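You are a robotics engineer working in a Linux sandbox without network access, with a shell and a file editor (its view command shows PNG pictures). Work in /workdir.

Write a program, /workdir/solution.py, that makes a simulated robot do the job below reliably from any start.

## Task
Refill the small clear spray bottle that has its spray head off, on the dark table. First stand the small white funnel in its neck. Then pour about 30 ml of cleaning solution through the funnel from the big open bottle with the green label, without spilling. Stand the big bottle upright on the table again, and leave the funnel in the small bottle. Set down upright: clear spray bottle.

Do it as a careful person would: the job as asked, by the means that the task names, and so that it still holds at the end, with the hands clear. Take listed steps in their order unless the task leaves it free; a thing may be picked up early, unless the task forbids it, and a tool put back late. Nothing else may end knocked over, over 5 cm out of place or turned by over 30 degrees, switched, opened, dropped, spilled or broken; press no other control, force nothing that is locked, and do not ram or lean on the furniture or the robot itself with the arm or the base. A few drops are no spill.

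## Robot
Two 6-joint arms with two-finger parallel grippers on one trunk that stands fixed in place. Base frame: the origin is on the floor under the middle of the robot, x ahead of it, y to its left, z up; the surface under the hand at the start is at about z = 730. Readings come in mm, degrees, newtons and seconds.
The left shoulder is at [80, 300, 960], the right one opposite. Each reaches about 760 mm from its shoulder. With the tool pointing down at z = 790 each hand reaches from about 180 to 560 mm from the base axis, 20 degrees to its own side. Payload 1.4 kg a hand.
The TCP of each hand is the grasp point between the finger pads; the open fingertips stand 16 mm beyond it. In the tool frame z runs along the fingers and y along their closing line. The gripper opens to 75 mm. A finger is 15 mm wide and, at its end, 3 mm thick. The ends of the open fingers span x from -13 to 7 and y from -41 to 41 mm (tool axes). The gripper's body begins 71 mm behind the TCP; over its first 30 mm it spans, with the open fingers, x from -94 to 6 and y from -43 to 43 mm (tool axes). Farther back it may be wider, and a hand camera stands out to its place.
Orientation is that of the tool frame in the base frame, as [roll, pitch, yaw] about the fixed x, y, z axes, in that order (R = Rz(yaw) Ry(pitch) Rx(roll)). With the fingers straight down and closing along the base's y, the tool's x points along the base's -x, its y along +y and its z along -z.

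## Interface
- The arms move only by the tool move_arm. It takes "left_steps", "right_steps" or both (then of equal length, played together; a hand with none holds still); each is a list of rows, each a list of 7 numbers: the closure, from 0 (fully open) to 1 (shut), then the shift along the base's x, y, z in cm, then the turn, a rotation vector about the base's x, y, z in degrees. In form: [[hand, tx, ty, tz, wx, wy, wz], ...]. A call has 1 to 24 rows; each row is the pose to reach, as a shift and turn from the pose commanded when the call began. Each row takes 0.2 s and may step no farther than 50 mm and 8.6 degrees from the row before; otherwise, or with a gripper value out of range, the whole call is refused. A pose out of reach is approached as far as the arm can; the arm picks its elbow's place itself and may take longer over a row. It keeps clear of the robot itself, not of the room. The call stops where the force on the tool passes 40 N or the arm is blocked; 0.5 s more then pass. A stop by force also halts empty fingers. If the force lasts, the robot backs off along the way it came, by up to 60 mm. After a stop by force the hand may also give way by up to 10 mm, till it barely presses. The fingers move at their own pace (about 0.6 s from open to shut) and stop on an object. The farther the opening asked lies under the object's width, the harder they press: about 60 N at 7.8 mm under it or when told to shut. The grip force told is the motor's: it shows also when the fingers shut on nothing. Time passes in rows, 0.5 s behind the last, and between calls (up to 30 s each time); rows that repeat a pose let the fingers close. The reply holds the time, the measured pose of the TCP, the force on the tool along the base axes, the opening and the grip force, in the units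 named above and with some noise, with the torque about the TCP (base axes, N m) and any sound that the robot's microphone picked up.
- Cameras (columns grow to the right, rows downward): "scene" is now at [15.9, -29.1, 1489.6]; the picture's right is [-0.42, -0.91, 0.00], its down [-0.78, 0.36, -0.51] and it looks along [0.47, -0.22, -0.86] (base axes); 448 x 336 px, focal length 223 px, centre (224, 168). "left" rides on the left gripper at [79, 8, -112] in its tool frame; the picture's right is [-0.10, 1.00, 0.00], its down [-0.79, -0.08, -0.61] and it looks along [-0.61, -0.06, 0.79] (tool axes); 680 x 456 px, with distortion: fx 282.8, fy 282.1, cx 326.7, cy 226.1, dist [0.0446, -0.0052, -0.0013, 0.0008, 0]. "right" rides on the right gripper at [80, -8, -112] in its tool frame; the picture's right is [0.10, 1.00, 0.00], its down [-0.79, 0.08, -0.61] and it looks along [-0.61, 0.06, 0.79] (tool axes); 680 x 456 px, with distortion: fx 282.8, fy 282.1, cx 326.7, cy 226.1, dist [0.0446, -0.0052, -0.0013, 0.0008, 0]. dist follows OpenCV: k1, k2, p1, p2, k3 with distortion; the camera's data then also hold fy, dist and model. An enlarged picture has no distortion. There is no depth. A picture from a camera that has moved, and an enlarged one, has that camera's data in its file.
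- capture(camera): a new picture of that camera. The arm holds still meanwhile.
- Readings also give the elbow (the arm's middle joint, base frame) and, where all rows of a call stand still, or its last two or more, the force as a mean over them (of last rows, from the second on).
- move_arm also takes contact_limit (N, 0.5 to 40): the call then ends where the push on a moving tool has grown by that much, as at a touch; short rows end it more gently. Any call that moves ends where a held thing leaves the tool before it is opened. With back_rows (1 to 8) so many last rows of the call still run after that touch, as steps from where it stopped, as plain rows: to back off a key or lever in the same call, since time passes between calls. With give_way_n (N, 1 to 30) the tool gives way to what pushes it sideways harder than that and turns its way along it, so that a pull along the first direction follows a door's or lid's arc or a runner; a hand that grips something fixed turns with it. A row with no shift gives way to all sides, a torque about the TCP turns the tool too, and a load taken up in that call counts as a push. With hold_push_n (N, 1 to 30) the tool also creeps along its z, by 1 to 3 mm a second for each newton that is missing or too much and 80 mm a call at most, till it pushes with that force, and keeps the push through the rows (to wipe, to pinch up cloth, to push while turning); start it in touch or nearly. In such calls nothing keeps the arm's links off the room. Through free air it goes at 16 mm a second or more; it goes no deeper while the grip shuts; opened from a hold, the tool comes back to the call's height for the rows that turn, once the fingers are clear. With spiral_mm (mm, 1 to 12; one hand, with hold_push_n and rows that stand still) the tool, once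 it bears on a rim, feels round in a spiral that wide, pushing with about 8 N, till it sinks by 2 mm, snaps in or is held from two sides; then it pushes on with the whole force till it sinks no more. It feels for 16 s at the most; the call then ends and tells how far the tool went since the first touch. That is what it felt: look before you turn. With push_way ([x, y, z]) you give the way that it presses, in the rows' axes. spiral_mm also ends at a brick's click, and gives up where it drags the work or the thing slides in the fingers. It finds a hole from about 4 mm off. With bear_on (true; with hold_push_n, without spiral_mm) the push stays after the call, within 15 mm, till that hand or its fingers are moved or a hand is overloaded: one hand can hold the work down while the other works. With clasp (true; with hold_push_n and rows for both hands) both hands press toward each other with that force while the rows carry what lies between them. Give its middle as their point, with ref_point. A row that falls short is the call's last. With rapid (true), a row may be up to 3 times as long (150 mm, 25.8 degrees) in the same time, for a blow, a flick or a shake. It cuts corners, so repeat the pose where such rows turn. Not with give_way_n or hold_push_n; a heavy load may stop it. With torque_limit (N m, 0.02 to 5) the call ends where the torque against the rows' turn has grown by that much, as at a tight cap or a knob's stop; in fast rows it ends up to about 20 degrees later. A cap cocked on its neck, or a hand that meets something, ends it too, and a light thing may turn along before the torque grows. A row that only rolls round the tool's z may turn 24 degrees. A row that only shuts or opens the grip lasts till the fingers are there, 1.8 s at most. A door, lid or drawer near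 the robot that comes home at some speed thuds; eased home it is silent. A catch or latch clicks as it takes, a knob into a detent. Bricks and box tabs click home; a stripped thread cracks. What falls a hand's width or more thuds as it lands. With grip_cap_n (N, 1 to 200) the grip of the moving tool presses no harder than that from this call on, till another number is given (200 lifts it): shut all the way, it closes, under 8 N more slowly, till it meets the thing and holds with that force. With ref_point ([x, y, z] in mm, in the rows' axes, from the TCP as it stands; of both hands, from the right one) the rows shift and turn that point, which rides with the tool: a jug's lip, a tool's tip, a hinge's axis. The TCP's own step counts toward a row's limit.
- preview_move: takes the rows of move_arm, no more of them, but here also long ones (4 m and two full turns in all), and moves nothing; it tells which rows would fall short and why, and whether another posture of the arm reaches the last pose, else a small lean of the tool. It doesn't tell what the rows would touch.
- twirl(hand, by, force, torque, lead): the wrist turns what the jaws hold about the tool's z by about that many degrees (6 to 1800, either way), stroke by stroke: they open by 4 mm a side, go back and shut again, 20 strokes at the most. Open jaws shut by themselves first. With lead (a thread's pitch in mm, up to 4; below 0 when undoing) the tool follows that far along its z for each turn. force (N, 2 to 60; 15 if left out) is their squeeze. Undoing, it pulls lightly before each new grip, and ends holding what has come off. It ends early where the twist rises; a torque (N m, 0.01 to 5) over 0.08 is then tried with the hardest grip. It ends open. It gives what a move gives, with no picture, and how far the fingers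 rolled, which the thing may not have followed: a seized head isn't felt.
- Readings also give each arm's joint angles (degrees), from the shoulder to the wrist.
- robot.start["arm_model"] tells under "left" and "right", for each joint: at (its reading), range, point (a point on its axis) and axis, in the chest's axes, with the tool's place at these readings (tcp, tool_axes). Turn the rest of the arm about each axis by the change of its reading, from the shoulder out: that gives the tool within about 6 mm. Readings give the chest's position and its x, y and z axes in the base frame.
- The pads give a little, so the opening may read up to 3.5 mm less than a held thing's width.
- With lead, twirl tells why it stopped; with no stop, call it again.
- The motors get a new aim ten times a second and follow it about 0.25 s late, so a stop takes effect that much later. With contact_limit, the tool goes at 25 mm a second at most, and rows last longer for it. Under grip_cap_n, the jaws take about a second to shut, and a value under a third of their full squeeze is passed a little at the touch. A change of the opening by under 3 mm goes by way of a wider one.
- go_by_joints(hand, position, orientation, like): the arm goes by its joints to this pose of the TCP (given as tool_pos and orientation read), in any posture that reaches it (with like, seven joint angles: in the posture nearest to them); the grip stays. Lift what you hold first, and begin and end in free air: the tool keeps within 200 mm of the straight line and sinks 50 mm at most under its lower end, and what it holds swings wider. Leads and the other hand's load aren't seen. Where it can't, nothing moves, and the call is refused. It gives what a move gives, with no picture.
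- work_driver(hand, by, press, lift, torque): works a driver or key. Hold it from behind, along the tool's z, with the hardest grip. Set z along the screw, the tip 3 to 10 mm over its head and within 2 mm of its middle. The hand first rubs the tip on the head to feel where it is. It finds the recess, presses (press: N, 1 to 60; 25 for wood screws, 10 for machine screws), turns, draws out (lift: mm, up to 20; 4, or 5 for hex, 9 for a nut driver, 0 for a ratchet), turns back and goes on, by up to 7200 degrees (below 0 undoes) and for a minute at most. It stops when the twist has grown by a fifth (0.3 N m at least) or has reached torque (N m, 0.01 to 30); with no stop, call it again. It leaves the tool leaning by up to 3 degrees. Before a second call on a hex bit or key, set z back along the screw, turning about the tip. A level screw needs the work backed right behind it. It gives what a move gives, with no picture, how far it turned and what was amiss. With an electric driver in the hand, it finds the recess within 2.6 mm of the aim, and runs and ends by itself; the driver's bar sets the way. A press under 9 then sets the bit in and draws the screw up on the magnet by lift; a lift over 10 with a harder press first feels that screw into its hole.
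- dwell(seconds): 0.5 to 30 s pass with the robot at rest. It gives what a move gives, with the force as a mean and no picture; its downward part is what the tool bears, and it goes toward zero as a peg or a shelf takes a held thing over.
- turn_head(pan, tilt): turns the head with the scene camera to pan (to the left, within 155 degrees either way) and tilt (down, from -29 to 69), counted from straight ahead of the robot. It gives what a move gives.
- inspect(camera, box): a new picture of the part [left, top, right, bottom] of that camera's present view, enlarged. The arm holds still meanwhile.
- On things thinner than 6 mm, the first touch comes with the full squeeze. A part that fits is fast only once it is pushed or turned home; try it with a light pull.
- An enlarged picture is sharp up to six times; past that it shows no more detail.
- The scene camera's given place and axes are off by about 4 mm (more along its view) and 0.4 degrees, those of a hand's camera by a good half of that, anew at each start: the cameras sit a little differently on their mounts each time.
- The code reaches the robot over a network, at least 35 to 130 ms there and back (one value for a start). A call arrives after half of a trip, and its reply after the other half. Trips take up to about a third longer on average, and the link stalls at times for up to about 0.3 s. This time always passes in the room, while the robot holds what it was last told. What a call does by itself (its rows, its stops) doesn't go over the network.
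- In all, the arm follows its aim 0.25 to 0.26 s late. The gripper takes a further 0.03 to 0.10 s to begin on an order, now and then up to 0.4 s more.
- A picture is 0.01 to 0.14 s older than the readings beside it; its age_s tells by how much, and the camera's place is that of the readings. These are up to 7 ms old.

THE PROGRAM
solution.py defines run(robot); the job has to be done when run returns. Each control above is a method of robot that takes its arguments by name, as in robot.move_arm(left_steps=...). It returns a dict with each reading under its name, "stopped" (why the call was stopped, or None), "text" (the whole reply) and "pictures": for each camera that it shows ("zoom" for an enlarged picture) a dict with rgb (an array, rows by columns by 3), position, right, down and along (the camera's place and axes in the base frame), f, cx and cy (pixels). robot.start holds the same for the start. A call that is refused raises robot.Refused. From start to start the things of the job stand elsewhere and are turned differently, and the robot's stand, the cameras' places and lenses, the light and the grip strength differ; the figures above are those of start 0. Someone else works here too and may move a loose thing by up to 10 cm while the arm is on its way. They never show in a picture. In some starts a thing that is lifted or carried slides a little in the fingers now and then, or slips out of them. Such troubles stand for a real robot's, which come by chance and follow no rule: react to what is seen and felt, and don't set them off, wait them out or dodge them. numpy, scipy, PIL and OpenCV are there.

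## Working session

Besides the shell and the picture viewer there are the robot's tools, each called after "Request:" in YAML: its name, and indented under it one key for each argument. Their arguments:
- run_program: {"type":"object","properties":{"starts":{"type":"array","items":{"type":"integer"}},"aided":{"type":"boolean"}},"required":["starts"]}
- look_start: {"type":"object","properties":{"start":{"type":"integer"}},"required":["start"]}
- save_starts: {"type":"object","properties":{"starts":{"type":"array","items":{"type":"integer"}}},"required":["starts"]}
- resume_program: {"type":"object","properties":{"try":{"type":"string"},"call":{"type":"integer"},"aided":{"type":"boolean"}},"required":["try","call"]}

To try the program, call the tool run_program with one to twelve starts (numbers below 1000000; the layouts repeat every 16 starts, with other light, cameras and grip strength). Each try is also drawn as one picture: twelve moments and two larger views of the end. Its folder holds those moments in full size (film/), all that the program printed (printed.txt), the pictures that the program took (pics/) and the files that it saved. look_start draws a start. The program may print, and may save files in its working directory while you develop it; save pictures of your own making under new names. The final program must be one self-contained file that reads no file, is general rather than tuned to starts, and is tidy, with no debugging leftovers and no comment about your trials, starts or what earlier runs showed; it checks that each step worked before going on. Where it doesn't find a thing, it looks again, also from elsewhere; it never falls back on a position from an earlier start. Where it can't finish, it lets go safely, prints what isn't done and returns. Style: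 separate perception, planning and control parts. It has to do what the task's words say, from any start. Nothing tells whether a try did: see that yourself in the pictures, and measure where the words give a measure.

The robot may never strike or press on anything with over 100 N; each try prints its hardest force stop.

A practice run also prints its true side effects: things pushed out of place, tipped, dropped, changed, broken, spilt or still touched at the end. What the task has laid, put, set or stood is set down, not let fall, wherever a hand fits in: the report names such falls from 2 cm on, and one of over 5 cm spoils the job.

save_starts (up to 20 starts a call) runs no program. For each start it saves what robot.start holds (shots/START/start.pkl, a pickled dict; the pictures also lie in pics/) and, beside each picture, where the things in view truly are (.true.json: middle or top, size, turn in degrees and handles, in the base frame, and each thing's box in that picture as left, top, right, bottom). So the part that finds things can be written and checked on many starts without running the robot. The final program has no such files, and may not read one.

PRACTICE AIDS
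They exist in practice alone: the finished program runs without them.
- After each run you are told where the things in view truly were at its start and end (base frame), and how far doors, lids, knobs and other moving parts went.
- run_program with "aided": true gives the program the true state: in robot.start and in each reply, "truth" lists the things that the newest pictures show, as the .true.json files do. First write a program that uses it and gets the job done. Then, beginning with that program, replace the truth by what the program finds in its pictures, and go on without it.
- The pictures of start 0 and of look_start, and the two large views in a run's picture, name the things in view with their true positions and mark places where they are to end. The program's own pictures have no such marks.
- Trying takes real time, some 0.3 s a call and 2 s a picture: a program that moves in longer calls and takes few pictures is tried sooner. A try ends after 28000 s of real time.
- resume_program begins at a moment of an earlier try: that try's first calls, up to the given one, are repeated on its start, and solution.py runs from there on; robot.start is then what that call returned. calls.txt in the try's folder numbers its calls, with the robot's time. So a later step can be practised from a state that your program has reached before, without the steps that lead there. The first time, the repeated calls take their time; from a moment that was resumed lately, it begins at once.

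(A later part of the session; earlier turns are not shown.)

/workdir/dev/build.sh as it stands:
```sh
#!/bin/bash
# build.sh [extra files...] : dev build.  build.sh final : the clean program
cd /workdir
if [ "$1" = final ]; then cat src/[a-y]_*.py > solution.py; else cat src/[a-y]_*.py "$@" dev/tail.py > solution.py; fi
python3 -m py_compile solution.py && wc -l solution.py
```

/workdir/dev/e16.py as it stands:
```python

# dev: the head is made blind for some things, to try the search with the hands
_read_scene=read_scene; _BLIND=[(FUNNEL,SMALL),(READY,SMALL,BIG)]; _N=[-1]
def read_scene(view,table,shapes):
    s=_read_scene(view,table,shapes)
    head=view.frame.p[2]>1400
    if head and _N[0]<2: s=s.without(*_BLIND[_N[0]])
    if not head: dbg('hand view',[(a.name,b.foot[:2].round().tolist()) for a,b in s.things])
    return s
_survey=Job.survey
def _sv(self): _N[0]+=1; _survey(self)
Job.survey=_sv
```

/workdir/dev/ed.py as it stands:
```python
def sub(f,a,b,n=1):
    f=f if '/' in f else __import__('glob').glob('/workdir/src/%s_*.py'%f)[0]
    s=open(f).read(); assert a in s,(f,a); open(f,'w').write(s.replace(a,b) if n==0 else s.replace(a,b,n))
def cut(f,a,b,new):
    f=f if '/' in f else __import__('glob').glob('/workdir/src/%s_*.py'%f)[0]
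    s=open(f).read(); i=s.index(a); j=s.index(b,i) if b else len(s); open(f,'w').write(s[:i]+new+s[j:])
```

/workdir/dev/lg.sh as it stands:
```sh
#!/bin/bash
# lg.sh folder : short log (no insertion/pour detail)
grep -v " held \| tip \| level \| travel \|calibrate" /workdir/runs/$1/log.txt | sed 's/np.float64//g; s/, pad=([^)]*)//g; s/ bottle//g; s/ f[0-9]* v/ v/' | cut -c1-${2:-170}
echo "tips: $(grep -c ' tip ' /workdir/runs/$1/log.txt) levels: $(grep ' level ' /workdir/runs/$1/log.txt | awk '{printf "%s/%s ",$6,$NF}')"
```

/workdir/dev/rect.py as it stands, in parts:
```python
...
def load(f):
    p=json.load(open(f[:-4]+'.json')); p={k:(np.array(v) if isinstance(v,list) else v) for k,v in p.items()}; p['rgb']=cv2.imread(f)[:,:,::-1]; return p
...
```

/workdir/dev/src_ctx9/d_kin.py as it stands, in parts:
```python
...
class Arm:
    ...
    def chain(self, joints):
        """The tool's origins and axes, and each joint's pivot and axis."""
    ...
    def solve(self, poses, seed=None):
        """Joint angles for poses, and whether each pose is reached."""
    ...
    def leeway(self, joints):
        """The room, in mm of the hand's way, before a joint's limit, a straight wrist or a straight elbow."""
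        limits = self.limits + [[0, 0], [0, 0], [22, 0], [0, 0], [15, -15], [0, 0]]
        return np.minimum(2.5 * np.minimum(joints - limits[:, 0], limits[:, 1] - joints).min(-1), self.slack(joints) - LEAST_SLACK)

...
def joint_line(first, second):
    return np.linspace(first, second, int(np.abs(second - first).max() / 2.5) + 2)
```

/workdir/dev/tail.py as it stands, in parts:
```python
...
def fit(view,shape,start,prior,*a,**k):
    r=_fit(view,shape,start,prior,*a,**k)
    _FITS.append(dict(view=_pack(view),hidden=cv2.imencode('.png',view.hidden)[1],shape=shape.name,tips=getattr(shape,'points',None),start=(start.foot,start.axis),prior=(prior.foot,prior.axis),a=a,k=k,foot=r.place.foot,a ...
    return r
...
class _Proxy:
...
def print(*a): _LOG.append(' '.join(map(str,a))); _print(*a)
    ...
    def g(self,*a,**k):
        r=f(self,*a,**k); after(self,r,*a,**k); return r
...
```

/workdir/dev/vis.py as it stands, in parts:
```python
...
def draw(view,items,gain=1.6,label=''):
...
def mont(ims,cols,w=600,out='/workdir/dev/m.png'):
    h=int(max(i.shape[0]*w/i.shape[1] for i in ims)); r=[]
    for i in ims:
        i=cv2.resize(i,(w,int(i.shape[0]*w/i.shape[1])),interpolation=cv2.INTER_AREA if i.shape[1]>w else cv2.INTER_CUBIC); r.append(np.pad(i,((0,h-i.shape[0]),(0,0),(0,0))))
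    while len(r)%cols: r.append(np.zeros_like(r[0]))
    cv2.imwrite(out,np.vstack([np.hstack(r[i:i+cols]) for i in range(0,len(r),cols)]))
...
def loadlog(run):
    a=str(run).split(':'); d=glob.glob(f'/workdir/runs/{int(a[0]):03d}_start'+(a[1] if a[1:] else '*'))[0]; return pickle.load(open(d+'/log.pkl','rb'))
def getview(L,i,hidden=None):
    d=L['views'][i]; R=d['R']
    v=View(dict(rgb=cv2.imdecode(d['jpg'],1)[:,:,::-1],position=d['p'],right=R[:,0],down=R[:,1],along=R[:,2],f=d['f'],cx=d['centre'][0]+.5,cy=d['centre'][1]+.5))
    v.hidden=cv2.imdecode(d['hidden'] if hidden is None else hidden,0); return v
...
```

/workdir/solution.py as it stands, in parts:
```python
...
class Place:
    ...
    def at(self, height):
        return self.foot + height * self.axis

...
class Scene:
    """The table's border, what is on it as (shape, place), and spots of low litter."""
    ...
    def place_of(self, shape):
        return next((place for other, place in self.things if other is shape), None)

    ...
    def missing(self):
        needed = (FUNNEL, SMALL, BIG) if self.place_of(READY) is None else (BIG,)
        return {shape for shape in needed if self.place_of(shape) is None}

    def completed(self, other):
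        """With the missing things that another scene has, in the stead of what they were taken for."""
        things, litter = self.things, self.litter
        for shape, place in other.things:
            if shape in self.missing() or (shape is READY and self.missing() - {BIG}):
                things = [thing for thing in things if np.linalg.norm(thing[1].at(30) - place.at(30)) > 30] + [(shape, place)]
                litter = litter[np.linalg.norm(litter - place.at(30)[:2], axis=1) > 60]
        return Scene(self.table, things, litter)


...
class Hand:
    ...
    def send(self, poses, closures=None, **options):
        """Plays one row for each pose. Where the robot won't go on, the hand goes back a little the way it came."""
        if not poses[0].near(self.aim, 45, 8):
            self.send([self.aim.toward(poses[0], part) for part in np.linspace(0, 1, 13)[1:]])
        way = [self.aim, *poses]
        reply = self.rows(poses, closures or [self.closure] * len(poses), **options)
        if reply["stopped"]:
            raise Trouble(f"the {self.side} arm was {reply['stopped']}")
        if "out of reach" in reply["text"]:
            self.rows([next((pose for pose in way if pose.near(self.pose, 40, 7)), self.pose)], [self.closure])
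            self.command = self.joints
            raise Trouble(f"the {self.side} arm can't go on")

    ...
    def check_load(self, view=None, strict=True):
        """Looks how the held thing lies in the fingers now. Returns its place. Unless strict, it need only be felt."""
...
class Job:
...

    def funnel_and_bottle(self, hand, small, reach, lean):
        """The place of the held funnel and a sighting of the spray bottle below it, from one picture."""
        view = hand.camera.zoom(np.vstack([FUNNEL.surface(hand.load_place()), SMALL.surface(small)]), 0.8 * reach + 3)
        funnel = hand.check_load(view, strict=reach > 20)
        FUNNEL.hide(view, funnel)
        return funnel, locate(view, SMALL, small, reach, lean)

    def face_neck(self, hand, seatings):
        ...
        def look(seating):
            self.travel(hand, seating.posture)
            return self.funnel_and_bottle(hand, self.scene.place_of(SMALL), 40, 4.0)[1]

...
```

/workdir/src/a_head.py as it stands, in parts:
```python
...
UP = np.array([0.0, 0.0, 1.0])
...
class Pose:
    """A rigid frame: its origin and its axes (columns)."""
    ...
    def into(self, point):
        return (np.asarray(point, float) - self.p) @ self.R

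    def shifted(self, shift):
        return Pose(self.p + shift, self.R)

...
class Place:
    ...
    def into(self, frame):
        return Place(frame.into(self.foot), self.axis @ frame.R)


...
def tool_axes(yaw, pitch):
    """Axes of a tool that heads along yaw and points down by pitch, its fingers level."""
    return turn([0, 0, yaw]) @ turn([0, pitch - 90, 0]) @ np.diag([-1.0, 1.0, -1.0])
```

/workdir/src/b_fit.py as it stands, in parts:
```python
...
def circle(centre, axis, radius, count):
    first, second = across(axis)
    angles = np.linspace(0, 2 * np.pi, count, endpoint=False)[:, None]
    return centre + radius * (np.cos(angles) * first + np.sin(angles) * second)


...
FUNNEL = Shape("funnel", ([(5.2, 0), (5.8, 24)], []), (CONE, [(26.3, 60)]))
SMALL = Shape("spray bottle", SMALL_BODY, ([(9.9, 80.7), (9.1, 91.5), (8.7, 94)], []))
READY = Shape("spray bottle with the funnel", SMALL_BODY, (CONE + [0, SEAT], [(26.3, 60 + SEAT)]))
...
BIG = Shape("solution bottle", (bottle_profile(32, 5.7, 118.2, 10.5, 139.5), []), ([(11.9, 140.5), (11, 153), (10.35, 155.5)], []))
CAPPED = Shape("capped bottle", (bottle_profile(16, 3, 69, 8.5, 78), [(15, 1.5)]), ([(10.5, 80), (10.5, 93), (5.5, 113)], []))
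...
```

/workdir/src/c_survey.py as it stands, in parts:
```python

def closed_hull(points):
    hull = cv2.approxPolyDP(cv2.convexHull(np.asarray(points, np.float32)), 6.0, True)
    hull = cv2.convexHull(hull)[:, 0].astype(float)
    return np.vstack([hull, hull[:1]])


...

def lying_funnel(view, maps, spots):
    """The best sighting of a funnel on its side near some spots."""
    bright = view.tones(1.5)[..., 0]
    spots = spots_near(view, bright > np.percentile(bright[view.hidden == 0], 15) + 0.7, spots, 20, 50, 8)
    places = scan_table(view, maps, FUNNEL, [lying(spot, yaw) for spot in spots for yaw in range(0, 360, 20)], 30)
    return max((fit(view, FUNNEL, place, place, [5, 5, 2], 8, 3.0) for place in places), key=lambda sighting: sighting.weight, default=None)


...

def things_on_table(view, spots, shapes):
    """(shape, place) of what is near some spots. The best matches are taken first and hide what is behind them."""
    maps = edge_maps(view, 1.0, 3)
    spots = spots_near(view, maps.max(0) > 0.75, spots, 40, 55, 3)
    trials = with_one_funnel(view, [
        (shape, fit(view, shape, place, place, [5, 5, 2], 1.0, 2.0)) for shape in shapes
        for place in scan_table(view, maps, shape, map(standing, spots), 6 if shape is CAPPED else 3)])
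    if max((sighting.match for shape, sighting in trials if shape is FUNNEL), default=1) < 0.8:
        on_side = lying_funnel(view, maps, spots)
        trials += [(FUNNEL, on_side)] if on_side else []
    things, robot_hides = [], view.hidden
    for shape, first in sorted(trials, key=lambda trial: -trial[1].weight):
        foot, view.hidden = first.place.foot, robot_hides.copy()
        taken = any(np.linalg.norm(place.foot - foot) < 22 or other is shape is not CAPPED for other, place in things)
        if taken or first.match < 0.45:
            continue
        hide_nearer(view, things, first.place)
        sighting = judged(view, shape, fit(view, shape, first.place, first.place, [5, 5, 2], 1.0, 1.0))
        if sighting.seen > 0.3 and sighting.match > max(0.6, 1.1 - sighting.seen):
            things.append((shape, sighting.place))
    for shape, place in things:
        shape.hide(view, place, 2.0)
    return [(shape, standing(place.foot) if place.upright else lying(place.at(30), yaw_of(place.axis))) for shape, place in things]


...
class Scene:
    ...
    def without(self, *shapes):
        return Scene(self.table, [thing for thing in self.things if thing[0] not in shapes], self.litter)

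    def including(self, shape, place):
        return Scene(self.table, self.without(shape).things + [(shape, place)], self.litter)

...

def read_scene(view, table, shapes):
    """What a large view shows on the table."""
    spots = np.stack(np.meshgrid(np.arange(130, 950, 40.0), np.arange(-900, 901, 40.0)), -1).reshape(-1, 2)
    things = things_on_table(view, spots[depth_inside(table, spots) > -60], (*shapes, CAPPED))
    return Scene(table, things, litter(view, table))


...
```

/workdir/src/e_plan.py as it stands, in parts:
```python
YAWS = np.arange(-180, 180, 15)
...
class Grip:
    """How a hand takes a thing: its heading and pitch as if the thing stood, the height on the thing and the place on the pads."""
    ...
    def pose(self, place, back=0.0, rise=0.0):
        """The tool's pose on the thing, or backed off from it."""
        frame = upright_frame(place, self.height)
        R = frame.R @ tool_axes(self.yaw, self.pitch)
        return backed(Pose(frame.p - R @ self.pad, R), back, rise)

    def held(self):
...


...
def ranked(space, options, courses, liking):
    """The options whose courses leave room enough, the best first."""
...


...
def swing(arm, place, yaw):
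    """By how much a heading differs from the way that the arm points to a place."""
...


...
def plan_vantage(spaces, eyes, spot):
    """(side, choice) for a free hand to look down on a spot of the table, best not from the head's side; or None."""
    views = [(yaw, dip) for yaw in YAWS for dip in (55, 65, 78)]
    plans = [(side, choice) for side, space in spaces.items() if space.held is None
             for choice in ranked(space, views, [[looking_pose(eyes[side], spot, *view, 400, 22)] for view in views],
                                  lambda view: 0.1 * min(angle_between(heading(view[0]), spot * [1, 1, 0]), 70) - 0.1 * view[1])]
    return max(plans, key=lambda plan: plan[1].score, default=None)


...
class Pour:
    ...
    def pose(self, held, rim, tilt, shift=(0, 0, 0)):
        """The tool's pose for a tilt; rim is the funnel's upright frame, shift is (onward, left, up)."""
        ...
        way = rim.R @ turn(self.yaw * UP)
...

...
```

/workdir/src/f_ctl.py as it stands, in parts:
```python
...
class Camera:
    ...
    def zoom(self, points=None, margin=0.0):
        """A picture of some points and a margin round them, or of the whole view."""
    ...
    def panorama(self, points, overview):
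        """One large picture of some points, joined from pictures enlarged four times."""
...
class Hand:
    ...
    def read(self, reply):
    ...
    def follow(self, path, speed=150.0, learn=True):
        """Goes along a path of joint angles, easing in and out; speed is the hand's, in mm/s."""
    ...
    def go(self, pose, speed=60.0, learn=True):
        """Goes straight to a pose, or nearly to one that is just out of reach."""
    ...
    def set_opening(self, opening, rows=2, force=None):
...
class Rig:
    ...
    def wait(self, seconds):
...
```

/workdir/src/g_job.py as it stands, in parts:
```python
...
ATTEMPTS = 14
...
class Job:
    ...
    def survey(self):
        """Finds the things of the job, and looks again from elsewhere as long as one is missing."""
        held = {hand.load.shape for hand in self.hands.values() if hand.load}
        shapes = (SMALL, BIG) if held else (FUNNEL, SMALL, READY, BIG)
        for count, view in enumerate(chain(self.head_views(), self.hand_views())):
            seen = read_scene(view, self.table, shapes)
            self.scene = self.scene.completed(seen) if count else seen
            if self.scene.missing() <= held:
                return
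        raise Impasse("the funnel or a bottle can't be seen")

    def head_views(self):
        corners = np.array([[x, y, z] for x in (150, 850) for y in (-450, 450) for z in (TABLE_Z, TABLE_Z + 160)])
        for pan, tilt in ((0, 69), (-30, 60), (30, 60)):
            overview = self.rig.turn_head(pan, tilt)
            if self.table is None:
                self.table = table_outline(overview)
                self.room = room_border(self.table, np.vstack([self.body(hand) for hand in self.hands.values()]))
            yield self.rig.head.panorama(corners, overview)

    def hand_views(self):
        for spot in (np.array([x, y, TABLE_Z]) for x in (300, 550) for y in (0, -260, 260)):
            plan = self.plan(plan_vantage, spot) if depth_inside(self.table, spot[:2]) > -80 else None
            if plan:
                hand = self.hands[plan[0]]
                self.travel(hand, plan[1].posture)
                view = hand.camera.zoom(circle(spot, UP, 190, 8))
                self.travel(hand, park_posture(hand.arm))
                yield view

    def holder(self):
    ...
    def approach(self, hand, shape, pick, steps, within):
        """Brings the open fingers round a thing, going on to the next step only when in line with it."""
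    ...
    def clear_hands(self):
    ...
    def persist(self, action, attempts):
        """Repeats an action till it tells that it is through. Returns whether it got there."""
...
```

```bash
cd /workdir; for s in 123 116; do echo == $s; dev/lg.sh 036_start$s 230 | grep -v " sight \|plan \['[a-z]*', '[0-9]* ((" ; done
```

```text
== 123
 93.2 #38 v7 hand view []
106.5 #41 v8 hand view []
122.6 #44 v9 hand view []
134.3 #47 v10 hand view [('spray', [554.0, -61.0]), ('capped', [607.0, -188.0])]
151.4 #50 v11 hand view [('capped', [630.0, -226.0])]
169.4 #53 v12 hand view []
Trouble: the funnel or a can't be seen.
272.4 #88 v19 hand view []
285.5 #91 v20 hand view []
302.8 #94 v21 hand view []
314.2 #97 v22 hand view [('spray', [554.0, -61.0]), ('capped', [606.0, -187.0])]
332.2 #100 v23 hand view [('capped', [629.0, -226.0])]
350.4 #103 v24 hand view []
Trouble: the funnel or a can't be seen.
359.1 #111 v26 survey [('spray', [563.0, -77.0]), ('solution', [755.0, -225.0]), ('capped', [625.0, -226.0]), ('capped', [683.0, -217.0]), ('funnel', [587.0, 41.0])]
359.1 #111 v26 plan ['right', '23 Grip(yaw=(30), pitch=48, height=57.0)', '28 30']
394.3 #125 v32    go err [ -2.1  -2.  -12.6] [-0.5  0.7 -0.1]
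396.1 #126 v32    go err [ 0.6  0.3 -7.8] [-0.4  0.3  0.1]
434.4 #164 v47 survey [('solution', [755.0, -225.0]), ('capped', [626.0, -226.0]), ('capped', [683.0, -217.0]), ('spray with the funnel', [564.0, -77.0])]
434.4 #164 v47 plan ['right', '2 Grip(yaw=(-20), pitch=25, height=100)', '9 Pour(yaw=(-60), skew=-45)', '24 (Pose(p=array([245.7,  -1.1, 984.4]), R=array([[-0.7,  0.3,  0.6],\n       [ 0.2,  1. , -0.2],\n       [-0.7,  0. , -0.7]]
488.3 #180 v54    go err [ -3.    0.5 -18. ] [-0.1  1.1  0.1]
515.4 #194 v60 rim [567.3 -81.9 864.7] [-2.2 -0.9] F[564, -82, 828] t2 centre-rim [-43.   75.9  28.6]
549.3 #244 v92 move origin -85 (array([-95.3, -55. ,   0. ]), 12)
572.8 #252 v94    go err [ 4.9  2.6 14.3] [-0.  -1.7  0.3]
589.9 #265 v96 survey [('capped', [682.0, -217.0]), ('solution', [663.0, -281.0]), ('capped', [625.0, -226.0]), ('spray with the funnel', [564.0, -76.0])]
Done: the funnel stands in the spray, which holds about 28 ml.
tips: 13 levels: 0.0/t71 0.0/t72 0.0/t73 0.0/t74 0.0/t75 0.0/t76 0.0/t77 0.0/t78 -1.75/t79 1.25/t80 9.25/t81 16.5/t82 22.0/t82 26.5/t82 31.25/t75 
== 116
 89.5 #43 v7 hand view [('funnel', [346.0, -0.0])]
 99.1 #46 v8 hand view [('capped', [481.0, -329.0])]
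117.0 #49 v9 hand view []
130.7 #52 v10 hand view [('funnel', [347.0, -5.0])]
142.0 #55 v11 hand view [('spray', [492.0, -323.0]), ('capped', [586.0, -224.0]), ('capped', [531.0, -232.0]), ('capped', [793.0, -296.0])]
142.0 #55 v11 survey [('capped', [588.0, -217.0]), ('solution', [786.0, -274.0]), ('capped', [532.0, -226.0]), ('funnel', [346.0, -0.0]), ('spray', [492.0, -323.0])]
142.0 #55 v11 plan ['right', '27 Grip(yaw=(45), pitch=70, height=57.0)', '28 0']
298.2 #147 v40 hand view []
311.1 #150 v41 hand view []
328.0 #153 v42 hand view []
341.7 #156 v43 hand view []
354.4 #159 v44 hand view [('spray with the funnel', [492.0, -323.0]), ('capped', [588.0, -223.0]), ('capped', [531.0, -233.0]), ('capped', [793.0, -295.0])]
365.8 #162 v45 hand view []
Trouble: the funnel or a can't be seen.
377.8 #170 v47 survey [('solution', [786.0, -274.0]), ('capped', [587.0, -217.0]), ('capped', [532.0, -226.0]), ('spray with the funnel', [494.0, -318.0])]
377.8 #170 v47 plan ['right', '9 Grip(yaw=(0), pitch=18, height=88)', '28 Pour(yaw=(-45), skew=-28)', '23 (Pose(p=array([486.8, -59.3, 902.9]), R=array([[-0. ,  1. ,  0. ],\n       [ 0.6,  0. , -0.8],\n       [-0.8,  0. , -0.6]]))
432.3 #191 v56    go err [ -2.1  -2.  -17.3] [-0.1  0.9  0. ]
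451.8 #204 v62 rim [ 495.3 -319.5  857.7] [0.5 0.3] F[494, -319, 828] t0 centre-rim [-61.7  61.7  28.8]
485.2 #257 v96 move origin 12 (array([-12.,  -0.,   0.]), 0)
498.1 #261 v97    go err [1.9 1.  7. ] [ 0.  -0.7  0.1]
508.5 #267 v98    go err [-2.   0.2 -7.5] [-0.1  0.8  0. ]
523.2 #279 v100 survey [('solution', [774.0, -271.0]), ('capped', [587.0, -217.0]), ('capped', [532.0, -226.0]), ('spray with the funnel', [493.0, -317.0])]
Done: the funnel stands in the spray, which holds about 29 ml.
tips: 14 levels: 0.0/t71 0.0/t72 0.0/t73 0.0/t74 0.0/t75 0.0/t76 0.0/t76 0.0/t78 4.25/t79 5.0/t80 7.75/t80 11.0/t81 17.75/t82 20.5/t82 27.75/t83 31.5/t74 
```

```bash
cd /workdir; python3 - <<'E'
exec(open('/workdir/dev/vis.py').read())
ims=[]
for r,vs in (('36:123',(6,9,10,11)),('36:116',(6,7,10,43))):
    L=loadlog(r)
    for i in vs:
        fs=[(f['shape'][:8],f['foot'].round().tolist(),round(f['match'],2)) for f in L['fits'] if f['view']==i and f['match']>0.4]
        print(r,i,L['views'][i]['f'].__round__(),fs[:14])
        v=getview(L,i); ims.append(draw(v,[],1.3,'%s v%d'%(r,i)))
mont(ims,4,480)
E
```

```text
36:123 6 568 [('capped b', [133.0, 3.0, 730.0], 0.41), ('capped b', [108.0, 128.0, 730.0], 0.45), ('funnel', [85.0, -77.0, 735.0], 0.44), ('funnel', [149.0, 8.0, 737.0], 0.52), ('funnel', [116.0, 23.0, 732.0], 0.48), ('funnel', [120.0, -147.0, 735.0], 0.43), ('funnel', [476.0, -291.0, 730.0], 0.66), ('funnel', [149.0, 8.0, 737.0], 0.52), ('capped b', [108.0, 127.0, 730.0], 0.43)]
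36:123 9 569 [('funnel', [568.0, 57.0, 726.0], 0.46), ('spray bo', [553.0, -60.0, 723.0], 0.8), ('spray bo', [605.0, -191.0, 730.0], 0.54), ('spray bo', [544.0, -274.0, 730.0], 0.42), ('spray bo', [550.0, -57.0, 728.0], 0.41), ('spray bo', [605.0, -191.0, 730.0], 0.48), ('solution', [598.0, -202.0, 730.0], 0.68), ('capped b', [606.0, -188.0, 730.0], 0.86), ('capped b', [622.0, -203.0, 730.0], 0.66), ('capped b', [653.0, -162.0, 730.0], 0.4), ('capped b', [737.0, -61.0, 730.0], 0.5), ("bottle's", [605.0, -190.0, 730.0], 0.55), ('filled b', [605.0, -191.0, 730.0], 0.82), ('funnel', [642.0, 38.0, 736.0], 0.55)]
36:123 10 564 [('funnel', [690.0, -248.0, 730.0], 0.43), ('spray bo', [634.0, -226.0, 729.0], 0.47), ('spray bo', [690.0, -212.0, 730.0], 0.53), ('spray bo', [783.0, -389.0, 728.0], 0.42), ('spray bo', [634.0, -226.0, 730.0], 0.51), ('spray bo', [692.0, -218.0, 730.0], 0.44), ('capped b', [630.0, -225.0, 731.0], 0.79), ('capped b', [690.0, -216.0, 730.0], 0.78), ("bottle's", [634.0, -226.0, 729.0], 0.52), ('filled b', [633.0, -227.0, 730.0], 0.59), ('funnel', [609.0, -211.0, 734.0], 0.41), ('funnel', [737.0, -232.0, 736.0], 0.46), ('funnel', [673.0, -278.0, 738.0], 0.43), ('funnel', [858.0, -355.0, 735.0], 0.46)]
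36:123 11 563 [('spray bo', [573.0, 41.0, 730.0], 0.42), ('solution', [735.0, 214.0, 730.0], 0.62), ('capped b', [718.0, 206.0, 730.0], 0.46), ('funnel', [743.0, 169.0, 735.0], 0.5), ('funnel', [753.0, 242.0, 734.0], 0.43), ('funnel', [693.0, 265.0, 738.0], 0.44), ('capped b', [718.0, 206.0, 730.0], 0.5), ('solution', [735.0, 214.0, 730.0], 0.62)]
36:116 6 568 [('funnel', [347.0, -0.0, 729.0], 0.83), ('funnel', [346.0, -0.0, 728.0], 0.83)]
36:116 7 568 [('funnel', [463.0, -272.0, 730.0], 0.5), ('spray bo', [484.0, -326.0, 730.0], 0.84), ('spray bo', [449.0, -282.0, 730.0], 0.42), ('spray bo', [483.0, -326.0, 730.0], 0.88), ('solution', [490.0, -313.0, 730.0], 0.78), ('capped b', [481.0, -329.0, 730.0], 0.89), ('capped b', [450.0, -449.0, 730.0], 0.42), ('capped b', [424.0, -287.0, 730.0], 0.41), ("bottle's", [483.0, -327.0, 730.0], 0.85), ('funnel', [443.0, -437.0, 737.0], 0.42), ('funnel', [528.0, -337.0, 735.0], 0.53), ('funnel', [496.0, -499.0, 736.0], 0.63), ('funnel', [484.0, -200.0, 733.0], 0.44), ('funnel', [503.0, -257.0, 737.0], 0.8)]
36:116 10 568 [('funnel', [721.0, -306.0, 730.0], 0.42), ('spray bo', [491.0, -323.0, 728.0], 0.95), ('spray bo', [534.0, -234.0, 729.0], 0.42), ('spray bo', [585.0, -221.0, 728.0], 0.43), ('spray bo', [492.0, -323.0, 728.0], 0.56), ('spray bo', [584.0, -222.0, 730.0], 0.44), ('solution', [546.0, -238.0, 729.0], 0.48), ('capped b', [531.0, -232.0, 729.0], 0.84), ('capped b', [586.0, -225.0, 729.0], 0.86), ('capped b', [488.0, -323.0, 731.0], 0.42), ('capped b', [773.0, -302.0, 730.0], 0.61), ('capped b', [793.0, -296.0, 730.0], 0.68), ("bottle's", [492.0, -323.0, 727.0], 0.95), ('funnel', [819.0, -294.0, 735.0], 0.53)]
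36:116 43 569 [('funnel', [725.0, -305.0, 730.0], 0.5), ('spray bo', [492.0, -323.0, 729.0], 0.84), ('spray bo', [779.0, -297.0, 729.0], 0.52), ('spray bo', [492.0, -323.0, 729.0], 0.93), ('spray bo', [789.0, -293.0, 730.0], 0.59), ('solution', [546.0, -238.0, 729.0], 0.41), ('solution', [625.0, -125.0, 730.0], 0.44), ('capped b', [588.0, -223.0, 729.0], 0.73), ('capped b', [531.0, -233.0, 729.0], 0.65), ('capped b', [492.0, -326.0, 731.0], 0.44), ('capped b', [774.0, -301.0, 730.0], 0.6), ('capped b', [792.0, -296.0, 730.0], 0.66), ("funnel's", [492.0, -322.0, 729.0], 0.92), ("bottle's", [492.0, -323.0, 729.0], 0.96)]
```

View /workdir/dev/m.png

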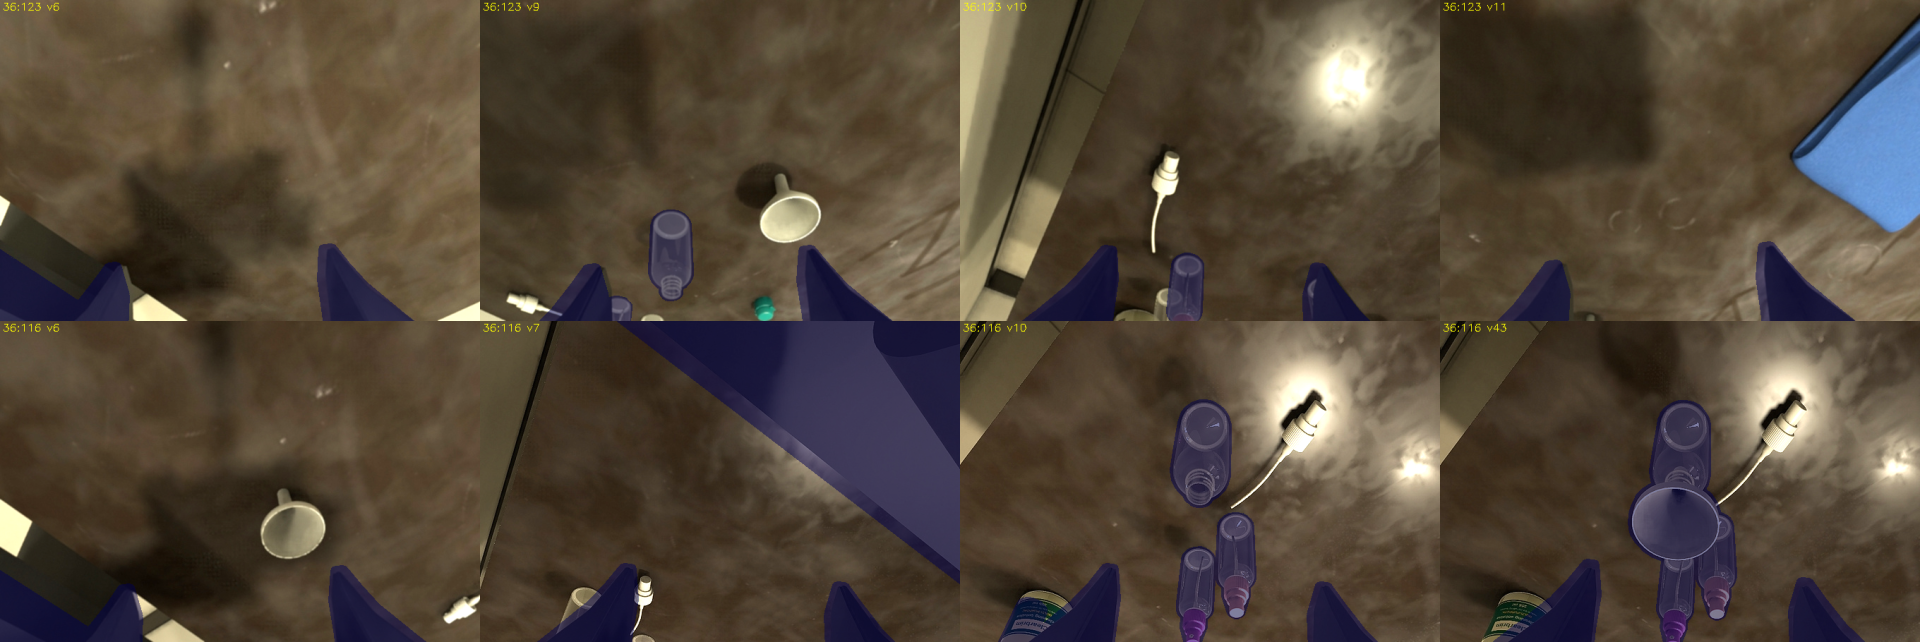

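```bash
cd /workdir; python3 - <<'E'
exec(open('dev/ed.py').read())
sub('c','def lying_funnel(view, maps, spots):','def lying_funnel(view, maps, spots, doubt):')
sub('c','fit(view, FUNNEL, place, place, [5, 5, 2], 8, 3.0) for place in places), key=lambda sighting: sighting.weight, default=None)','fit(view, FUNNEL, place, place, doubt * PLACE_SD, 8, 3.0) for place in places),\n               key=lambda sighting: sighting.weight, default=None)')
sub('c','def things_on_table(view, spots, shapes):','def things_on_table(view, spots, shapes, doubt):')
sub('c','fit(view, shape, place, place, [5, 5, 2], 1.0, 2.0))','fit(view, shape, place, place, doubt * PLACE_SD, doubt, 2.0))')
sub('c','lying_funnel(view, maps, spots)\n','lying_funnel(view, maps, spots, doubt)\n')
sub('c','first.place, first.place, [5, 5, 2], 1.0, 1.0))','first.place, first.place, doubt * PLACE_SD, doubt, 1.0))')
sub('c','''def read_scene(view, table, shapes):
    """What a large view shows on the table."""''','''def read_scene(view, table, shapes, doubt=1.0):
    """What a large view shows on the table; doubt is by how many degrees the camera's pose may be off."""''')
sub('c','(*shapes, CAPPED))','(*shapes, CAPPED), doubt)')
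sub('c','\ndef closed_hull','\nPLACE_SD = np.array([5.0, 5.0, 2.0])  # how far a thing may seem off its spot for each degree of doubt\n\n\ndef closed_hull')
sub('e','*view, 400, 22)','*view, 400, 27)')
sub('g','view = hand.camera.zoom(circle(spot, UP, 190, 8))','view = hand.camera.zoom(np.vstack([circle(spot + height * UP, UP, 190, 8) for height in (0, 130)]))')
sub('g','                yield view\n','                yield view, 4.0\n')
sub('g','yield self.rig.head.panorama(corners, overview)','yield self.rig.head.panorama(corners, overview), 1.0')
sub('g','for count, view in enumerate(chain','for count, (view, doubt) in enumerate(chain')
sub('g','read_scene(view, self.table, shapes)','read_scene(view, self.table, shapes, doubt)')
sub('dev/e16.py','shapes):\n    s=_read_scene(view,table,shapes)','shapes,d):\n    s=_read_scene(view,table,shapes,d)')
E
cat > dev/t44.py <<'E'
exec(open('/workdir/dev/vis.py').read())
SC=pickle.load(open('/workdir/dev/scenes.pkl','rb'))
for r,n,vs in (('36:123',11,(6,7,8,9,10,11)),('36:116',4,(6,7,8,9,10,43))):
    L=loadlog(r)
    for i in vs:
        first=[f for f in L['fits'] if f['view']==i]
        v=getview(L,i,first[0]['hidden'] if first else None); t0=time.time()
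        s=read_scene(v,SC[n]['table'],(FUNNEL,SMALL,READY,BIG),float(sys.argv[1]))
        print(r,i,[(a.name[:22],b.foot[:2].round().tolist(),b.upright) for a,b in s.things],'%.0fs'%(time.time()-t0))
E
export OMP_NUM_THREADS=1 OPENBLAS_NUM_THREADS=1; python3 dev/t44.py 4 > /tmp/a.txt & python3 dev/t44.py 8 > /tmp/b.txt; wait; cat /tmp/a.txt /tmp/b.txt
```

```text
36:123 6 [] 6s
36:123 7 [] 6s
36:123 8 [] 3s
36:123 9 [('funnel', [576.0, 54.0], np.True_), ('spray bottle', [556.0, -63.0], np.True_), ('capped bottle', [610.0, -192.0], np.True_)] 4s
36:123 10 [('capped bottle', [623.0, -229.0], np.True_)] 10s
36:123 11 [] 7s
36:116 6 [('funnel', [346.0, -0.0], np.True_)] 3s
36:116 7 [('spray bottle', [487.0, -327.0], np.True_)] 8s
36:116 8 [] 6s
36:116 9 [('funnel', [347.0, -2.0], np.True_)] 4s
36:116 10 [('spray bottle', [492.0, -323.0], np.True_), ('capped bottle', [589.0, -222.0], np.True_), ('capped bottle', [531.0, -232.0], np.True_), ('funnel', [819.0, -291.0], np.False_), ('capped bottle', [764.0, -304.0], np.True_)] 12s
36:116 43 [('spray bottle with the ', [492.0, -323.0], np.True_), ('capped bottle', [588.0, -222.0], np.True_), ('capped bottle', [531.0, -232.0], np.True_), ('capped bottle', [792.0, -296.0], np.True_)] 6s
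36:123 6 [] 6s
36:123 7 [] 6s
36:123 8 [] 3s
36:123 9 [('funnel', [576.0, 54.0], np.True_), ('spray bottle', [556.0, -63.0], np.True_), ('capped bottle', [614.0, -197.0], np.True_)] 4s
36:123 10 [('capped bottle', [623.0, -229.0], np.True_)] 9s
36:123 11 [] 7s
36:116 6 [('funnel', [346.0, -0.0], np.True_)] 3s
36:116 7 [('spray bottle', [495.0, -326.0], np.True_), ('capped bottle', [464.0, -330.0], np.True_), ('funnel', [495.0, -260.0], np.False_)] 7s
36:116 8 [] 6s
36:116 9 [('funnel', [347.0, -12.0], np.True_)] 4s
36:116 10 [('spray bottle', [492.0, -323.0], np.True_), ('capped bottle', [589.0, -222.0], np.True_), ('capped bottle', [531.0, -232.0], np.True_), ('capped bottle', [761.0, -305.0], np.True_)] 11s
36:116 43 [('spray bottle with the ', [492.0, -323.0], np.True_), ('capped bottle', [589.0, -222.0], np.True_), ('capped bottle', [532.0, -232.0], np.True_), ('capped bottle', [766.0, -304.0], np.True_)] 5s
```

```bash
cd /workdir; python3 - <<'E'
exec(open('dev/ed.py').read())
cut('c','''            if shape in self.missing() or (shape is READY''','''        return Scene(self.table, things, litter)''','''            wanted = shape in self.missing() or (shape is READY and self.missing() - {BIG})
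            apart = [np.linalg.norm(known.at(30) - place.at(30)) > kind.radius + 15 for kind, known in things]
            if wanted and all(clear or kind is not BIG for clear, (kind, _) in zip(apart, things)):
                things = [thing for clear, thing in zip(apart, things) if clear] + [(shape, place)]
                litter = litter[np.linalg.norm(litter - place.at(30)[:2], axis=1) > 60]
''')
sub('g','def funnel_and_bottle(self, hand, small, reach, lean):','def funnel_and_bottle(self, hand, small, reach, lean, strict=False):')
sub('g','hand.check_load(view, strict=reach > 20)','hand.check_load(view, strict)')
sub('g','self.scene.place_of(SMALL), 40, 4.0)[1]','self.scene.place_of(SMALL), 40, 4.0, strict=True)[1]')
sub('f','''arm was {reply['stopped']}")''','''arm was stopped ({reply['stopped']})")''')
E
cat dev/e15.py; cat runs/032_start76/printed.txt | tail; tail -20 runs/032_start76/log.txt | cut -c1-200; diff <(sed -n '/^def run(robot)/,/dev instrumentation/p' runs/032_start76/solution.py) dev/e15.py | head -40
```

```text
REPLAY=('028_start76',179)
def run(robot):
    job=Job(robot); job.persist(job.next_step, ATTEMPTS); print('poured',job.poured)
    ready=job.scene.place_of(READY); best=[]
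    for side,hand in job.hands.items():
        space=replace(job.space(hand),scene=job.scene.without(READY))
        grips=[Grip(y,p,50,(-3,0,0)) for p in (40,46) for y in YAWS]
        best+=[(c,hand) for c in ranked(space,grips,[[g.pose(ready,*s) for s in ((70,40),(50,0),(0,0),(0,120))] for g in grips],lambda g:0)[:1]]
    pick,hand=max(best,key=lambda b:b[0].score); print(pick.how,pick.score,hand.side)
    place=job.approach(hand,READY,pick,((50,10),(22,0),(0,0)),(5,3,5))
    hand.set_opening(42,2,30); hand.set_opening(20,6); held=place.into(hand.pose)
    hand.go(hand.pose.shifted(150*UP),60)
    hand.follow(joint_line(hand.joints,hand.arm.solve([Pose(np.array([380,60.,960]),tool_axes(-30 if hand.side=='left' else 30,45))])[0][0])[1:],80)
    rng=np.random.default_rng(0); Q=hand.joints+rng.uniform(-1,1,(4000,6))*[10,25,30,90,40,90]
    Q=Q[(hand.arm.leeway(Q)>15)]; p,R=hand.arm.chain(Q)[:2]; ok=(p[:,2]>900)&(p[:,2]<1000)&(p[:,0]>260)
    Q=Q[ok]; z=(R[ok]@held.axis)[:,2]; q=Q[z.argmin()]; print('tilt',np.degrees(np.arccos(z.min())),q)
    hand.follow(joint_line(hand.joints,q)[1:],60,learn=False); job.rig.wait(10); print(hand.opening); hand.camera.zoom()
replayed; aim off by 0.0
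replayed; aim off by 0.0
poured 31.68
Grip(yaw=np.int64(60), pitch=40, height=50, pad=(-3, 0, 0)) 28.0 right
36.8
tilt 117.12863432636827 [  46.8   48.6   89.1   -2.5  156.4 -107.6]
36.6
real 272 cpu 41
replayed; aim off by 0.0
198.8 #179 f235 v76 survey [('solution bottle', [534.0, 298.0]), ('capped bottle', [509.0, 194.0]), ('capped bottle', [474.0, 148.0]), ('spray bottle with the funnel', [484.0, 68.0])]
poured 31.68
Grip(yaw=np.int64(60), pitch=40, height=50, pad=(-3, 0, 0)) 28.0 right
231.3 #180 f235 v76 travel right [ 292.9 -294.7 1129.2] lag [ 0.4 -0.3 -0.2  0.4  0.5  0.1]
231.3 #181 f236 v77 calibrate True [  79.3   -6.4 -110.6] s1.00 m1.00
238.3 #183 f236 v77 travel right [456.   18.6 865.8] lag [-0.1 -0.5  0.2 -0.  -0.   0.4]
238.3 #184 f242 v78 sight right spray bottle with the funnel [478.8  78.5 747.2] [ 0.1 -0.7] s1.00 m0.89 (rigid 0.85 cone 0.73 body 0.89) S[483, 66, 777] t0
240.4 #186 f248 v79 sight right spray bottle with the funnel [478.1  79.6 744.9] [-0.9 -4.2] s1.00 m0.94 (rigid 0.65 cone 0.67 body 0.94) S[483, 66, 777] t0
242.4 #188 f254 v80 sight right spray bottle with the funnel [476.8  77.2 744.2] [-0.7 -3.9] s1.00 m0.92 (rigid 0.87 cone 0.70 body 0.92) S[483, 66, 777] t0
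243.9 #190 f260 v81 sight right spray bottle with the funnel [476.9  77.8 743.8] [ 0.4 -2.8] s1.00 m0.90 (rigid 0.90 cone 0.67 body 0.89) S[485, 68, 778] t3
257.2 #196 f260 v81 travel right [455.2  21.8 866.5] lag [ 0.2 -0.6  0.8 -1.3 -0.2  0.2]
257.2 #197 f263 v82 sight right spray bottle [481.7  78.5 745.7] [-0.9 -3.1] s0.87 m0.70 S[483, 66, 777] t0
259.1 #199 f266 v83 sight right spray bottle [477.6  78.1 745.7] [-0.2 -2.1] s1.00 m0.67 S[483, 66, 777] t0
260.9 #201 f269 v84 sight right spray bottle [476.9  77.5 744.7] [-1.6 -3.8] s1.00 m0.68 S[483, 66, 777] t0
262.5 #203 f272 v85 sight right spray bottle [476.9  77.1 743.2] [-0.9 -3.9] s1.00 m0.68 S[483, 66, 777] t0
36.8
270.4 #206 f272 v85    go err [-0.9 -1.1 -8.8] [-0.8  0.9  0.1]
tilt 117.12863432636827 [  46.8   48.6   89.1   -2.5  156.4 -107.6]
36.6
1,7d0
< def run(robot):
<     job = Job(robot)
<     if job.persist(job.next_step, ATTEMPTS):
<         print(f"Done: the funnel stands in the spray bottle, which holds about {job.poured:.0f} ml.")
<     else:
<         job.persist(job.let_go, 3)
<         print(f"Not done: {'; '.join(job.undone()) or 'the end could not be checked'}.")
12d4
<     globals()['route']=route2
21,24d12
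<     hand.go(hand.pose.shifted(70*UP),60); hand.go(hand.pose.shifted([-110,-20,0]),90); hand.set_opening(75,4)
<     job.scene=job.scene.without(READY).including(SMALL,ready)
<     place=job.approach(hand,SMALL,pick,((50,10),(22,0),(0,0)),(5,3,5))
<     hand.set_opening(42,2,30); hand.set_opening(20,6); held=place.into(hand.pose); print(hand.opening)
27,28c15,16
<     rng=np.random.default_rng(0); Q=hand.joints+rng.uniform(-1,1,(60000,6))*[20,40,50,110,60,130]
<     Q=Q[(hand.arm.leeway(Q)>15)]; p,R=hand.arm.chain(Q)[:2]; ok=(p[:,2]>900)&(p[:,2]<1020)&(p[:,0]>260)&(p[:,1]>-60)&(p[:,1]<120)&(R[:,2,2]<0)
---
>     rng=np.random.default_rng(0); Q=hand.joints+rng.uniform(-1,1,(4000,6))*[10,25,30,90,40,90]
>     Q=Q[(hand.arm.leeway(Q)>15)]; p,R=hand.arm.chain(Q)[:2]; ok=(p[:,2]>900)&(p[:,2]<1000)&(p[:,0]>260)
31,42d18
< 
< 
< # ---- dev instrumentation ----
< def run(robot):
<     t0=_time.time()
<     if 'REPLAY' in globals(): robot=_Replay(robot,*REPLAY)
<     try: _run(_Proxy(robot))
<     except SystemError: pass
<     except Exception: print(_tb.format_exc())
<     _pk.dump(dict(fits=_FITS,views=_VIEWS,calls=_CALLS,truth=_TRUTH,start={a:b for a,b in robot.start.items() if a!='pictures'}),open('log.pkl','wb'))
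<     open('log.txt','w').write('\n'.join(_LOG)+'\n')
<     print('real %.0f cpu %.0f'%(_time.time()-t0,_time.process_time()))
```

```bash
cd /workdir; sed -n "/^REPLAY/,/dev instrumentation/p" runs/032_start76/solution.py
```

```text
REPLAY=('028_start76',179)
def run(robot):
    job=Job(robot); job.persist(job.next_step, ATTEMPTS); print('poured',job.poured)
    globals()['route']=route2
    ready=job.scene.place_of(READY); best=[]
    for side,hand in job.hands.items():
        space=replace(job.space(hand),scene=job.scene.without(READY))
        grips=[Grip(y,p,50,(-3,0,0)) for p in (40,46) for y in YAWS]
        best+=[(c,hand) for c in ranked(space,grips,[[g.pose(ready,*s) for s in ((70,40),(50,0),(0,0),(0,120))] for g in grips],lambda g:0)[:1]]
    pick,hand=max(best,key=lambda b:b[0].score); print(pick.how,pick.score,hand.side)
    place=job.approach(hand,READY,pick,((50,10),(22,0),(0,0)),(5,3,5))
    hand.set_opening(42,2,30); hand.set_opening(20,6); held=place.into(hand.pose)
    hand.go(hand.pose.shifted(70*UP),60); hand.go(hand.pose.shifted([-110,-20,0]),90); hand.set_opening(75,4)
    job.scene=job.scene.without(READY).including(SMALL,ready)
    place=job.approach(hand,SMALL,pick,((50,10),(22,0),(0,0)),(5,3,5))
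    hand.set_opening(42,2,30); hand.set_opening(20,6); held=place.into(hand.pose); print(hand.opening)
    hand.go(hand.pose.shifted(150*UP),60)
    hand.follow(joint_line(hand.joints,hand.arm.solve([Pose(np.array([380,60.,960]),tool_axes(-30 if hand.side=='left' else 30,45))])[0][0])[1:],80)
    rng=np.random.default_rng(0); Q=hand.joints+rng.uniform(-1,1,(60000,6))*[20,40,50,110,60,130]
    Q=Q[(hand.arm.leeway(Q)>15)]; p,R=hand.arm.chain(Q)[:2]; ok=(p[:,2]>900)&(p[:,2]<1020)&(p[:,0]>260)&(p[:,1]>-60)&(p[:,1]<120)&(R[:,2,2]<0)
    Q=Q[ok]; z=(R[ok]@held.axis)[:,2]; q=Q[z.argmin()]; print('tilt',np.degrees(np.arccos(z.min())),q)
    hand.follow(joint_line(hand.joints,q)[1:],60,learn=False); job.rig.wait(10); print(hand.opening); hand.camera.zoom()


# ---- dev instrumentation ----
```

```bash
cd /workdir; cat > dev/e17.py <<'E'

# dev: after the job, the small bottle is emptied on the table so that the report tells its content
def run(robot):
    job=Job(robot); job.persist(job.next_step, ATTEMPTS); print('poured',job.poured)
    ready=job.scene.place_of(READY)
    def best(grips,steps):
        out=[]
        for side,hand in job.hands.items():
            space=replace(job.space(hand),scene=job.scene.without(READY,SMALL))
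            out+=[(c,hand) for c in ranked(space,grips,[[g.pose(ready,*s) for s in steps] for g in grips],lambda g:-0.02*swing(hand.arm,ready,g.yaw))[:1]]
        return max(out,key=lambda b:b[0].score)
    pick,hand=best([Grip(y,62,125,(-4,0,0)) for y in YAWS],((60,30),(30,27),(0,0),(0,60)))
    place=job.approach(hand,READY,pick,((30,27),(10,13),(0,0)),(3,2,3))
    hand.set_opening(57,2,12); hand.set_opening(38,6); print('funnel',hand.opening)
    hand.go(hand.pose.shifted(60*UP),40); hand.go(Pose(np.array([270,hand.arm.base[1]*0.9,900.]),tool_axes(0,70)),90); hand.set_opening(75,4)
    job.scene=job.scene.without(READY).including(SMALL,ready); job.clear_hands()
    pick,hand=best([Grip(y,p,50,(-3,0,0)) for p in (40,46,52) for y in YAWS],((70,40),(50,0),(0,0),(0,120)))
    place=job.approach(hand,SMALL,pick,((50,10),(22,0),(0,0)),(5,3,5))
    hand.set_opening(42,2,30); hand.set_opening(20,6); held=place.into(hand.pose); print(hand.opening)
    hand.go(hand.pose.shifted(150*UP),60)
    hand.follow(joint_line(hand.joints,hand.arm.solve([Pose(np.array([380,60.,960]),tool_axes(-30 if hand.side=='left' else 30,45))])[0][0])[1:],80)
    rng=np.random.default_rng(0); Q=hand.joints+rng.uniform(-1,1,(60000,6))*[20,40,50,110,60,130]
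    Q=Q[(hand.arm.leeway(Q)>15)]; p,R=hand.arm.chain(Q)[:2]; ok=(p[:,2]>900)&(p[:,2]<1020)&(p[:,0]>260)&(p[:,1]>-60)&(p[:,1]<120)&(R[:,2,2]<0)
    Q=Q[ok]; z=(R[ok]@held.axis)[:,2]; q=Q[z.argmin()]; print('tilt',np.degrees(np.arccos(z.min())),q)
    hand.follow(joint_line(hand.joints,q)[1:],60,learn=False); job.rig.wait(10); print(hand.opening); hand.camera.zoom()
E
dev/build.sh dev/e17.py
```

```text
2075 solution.py
```

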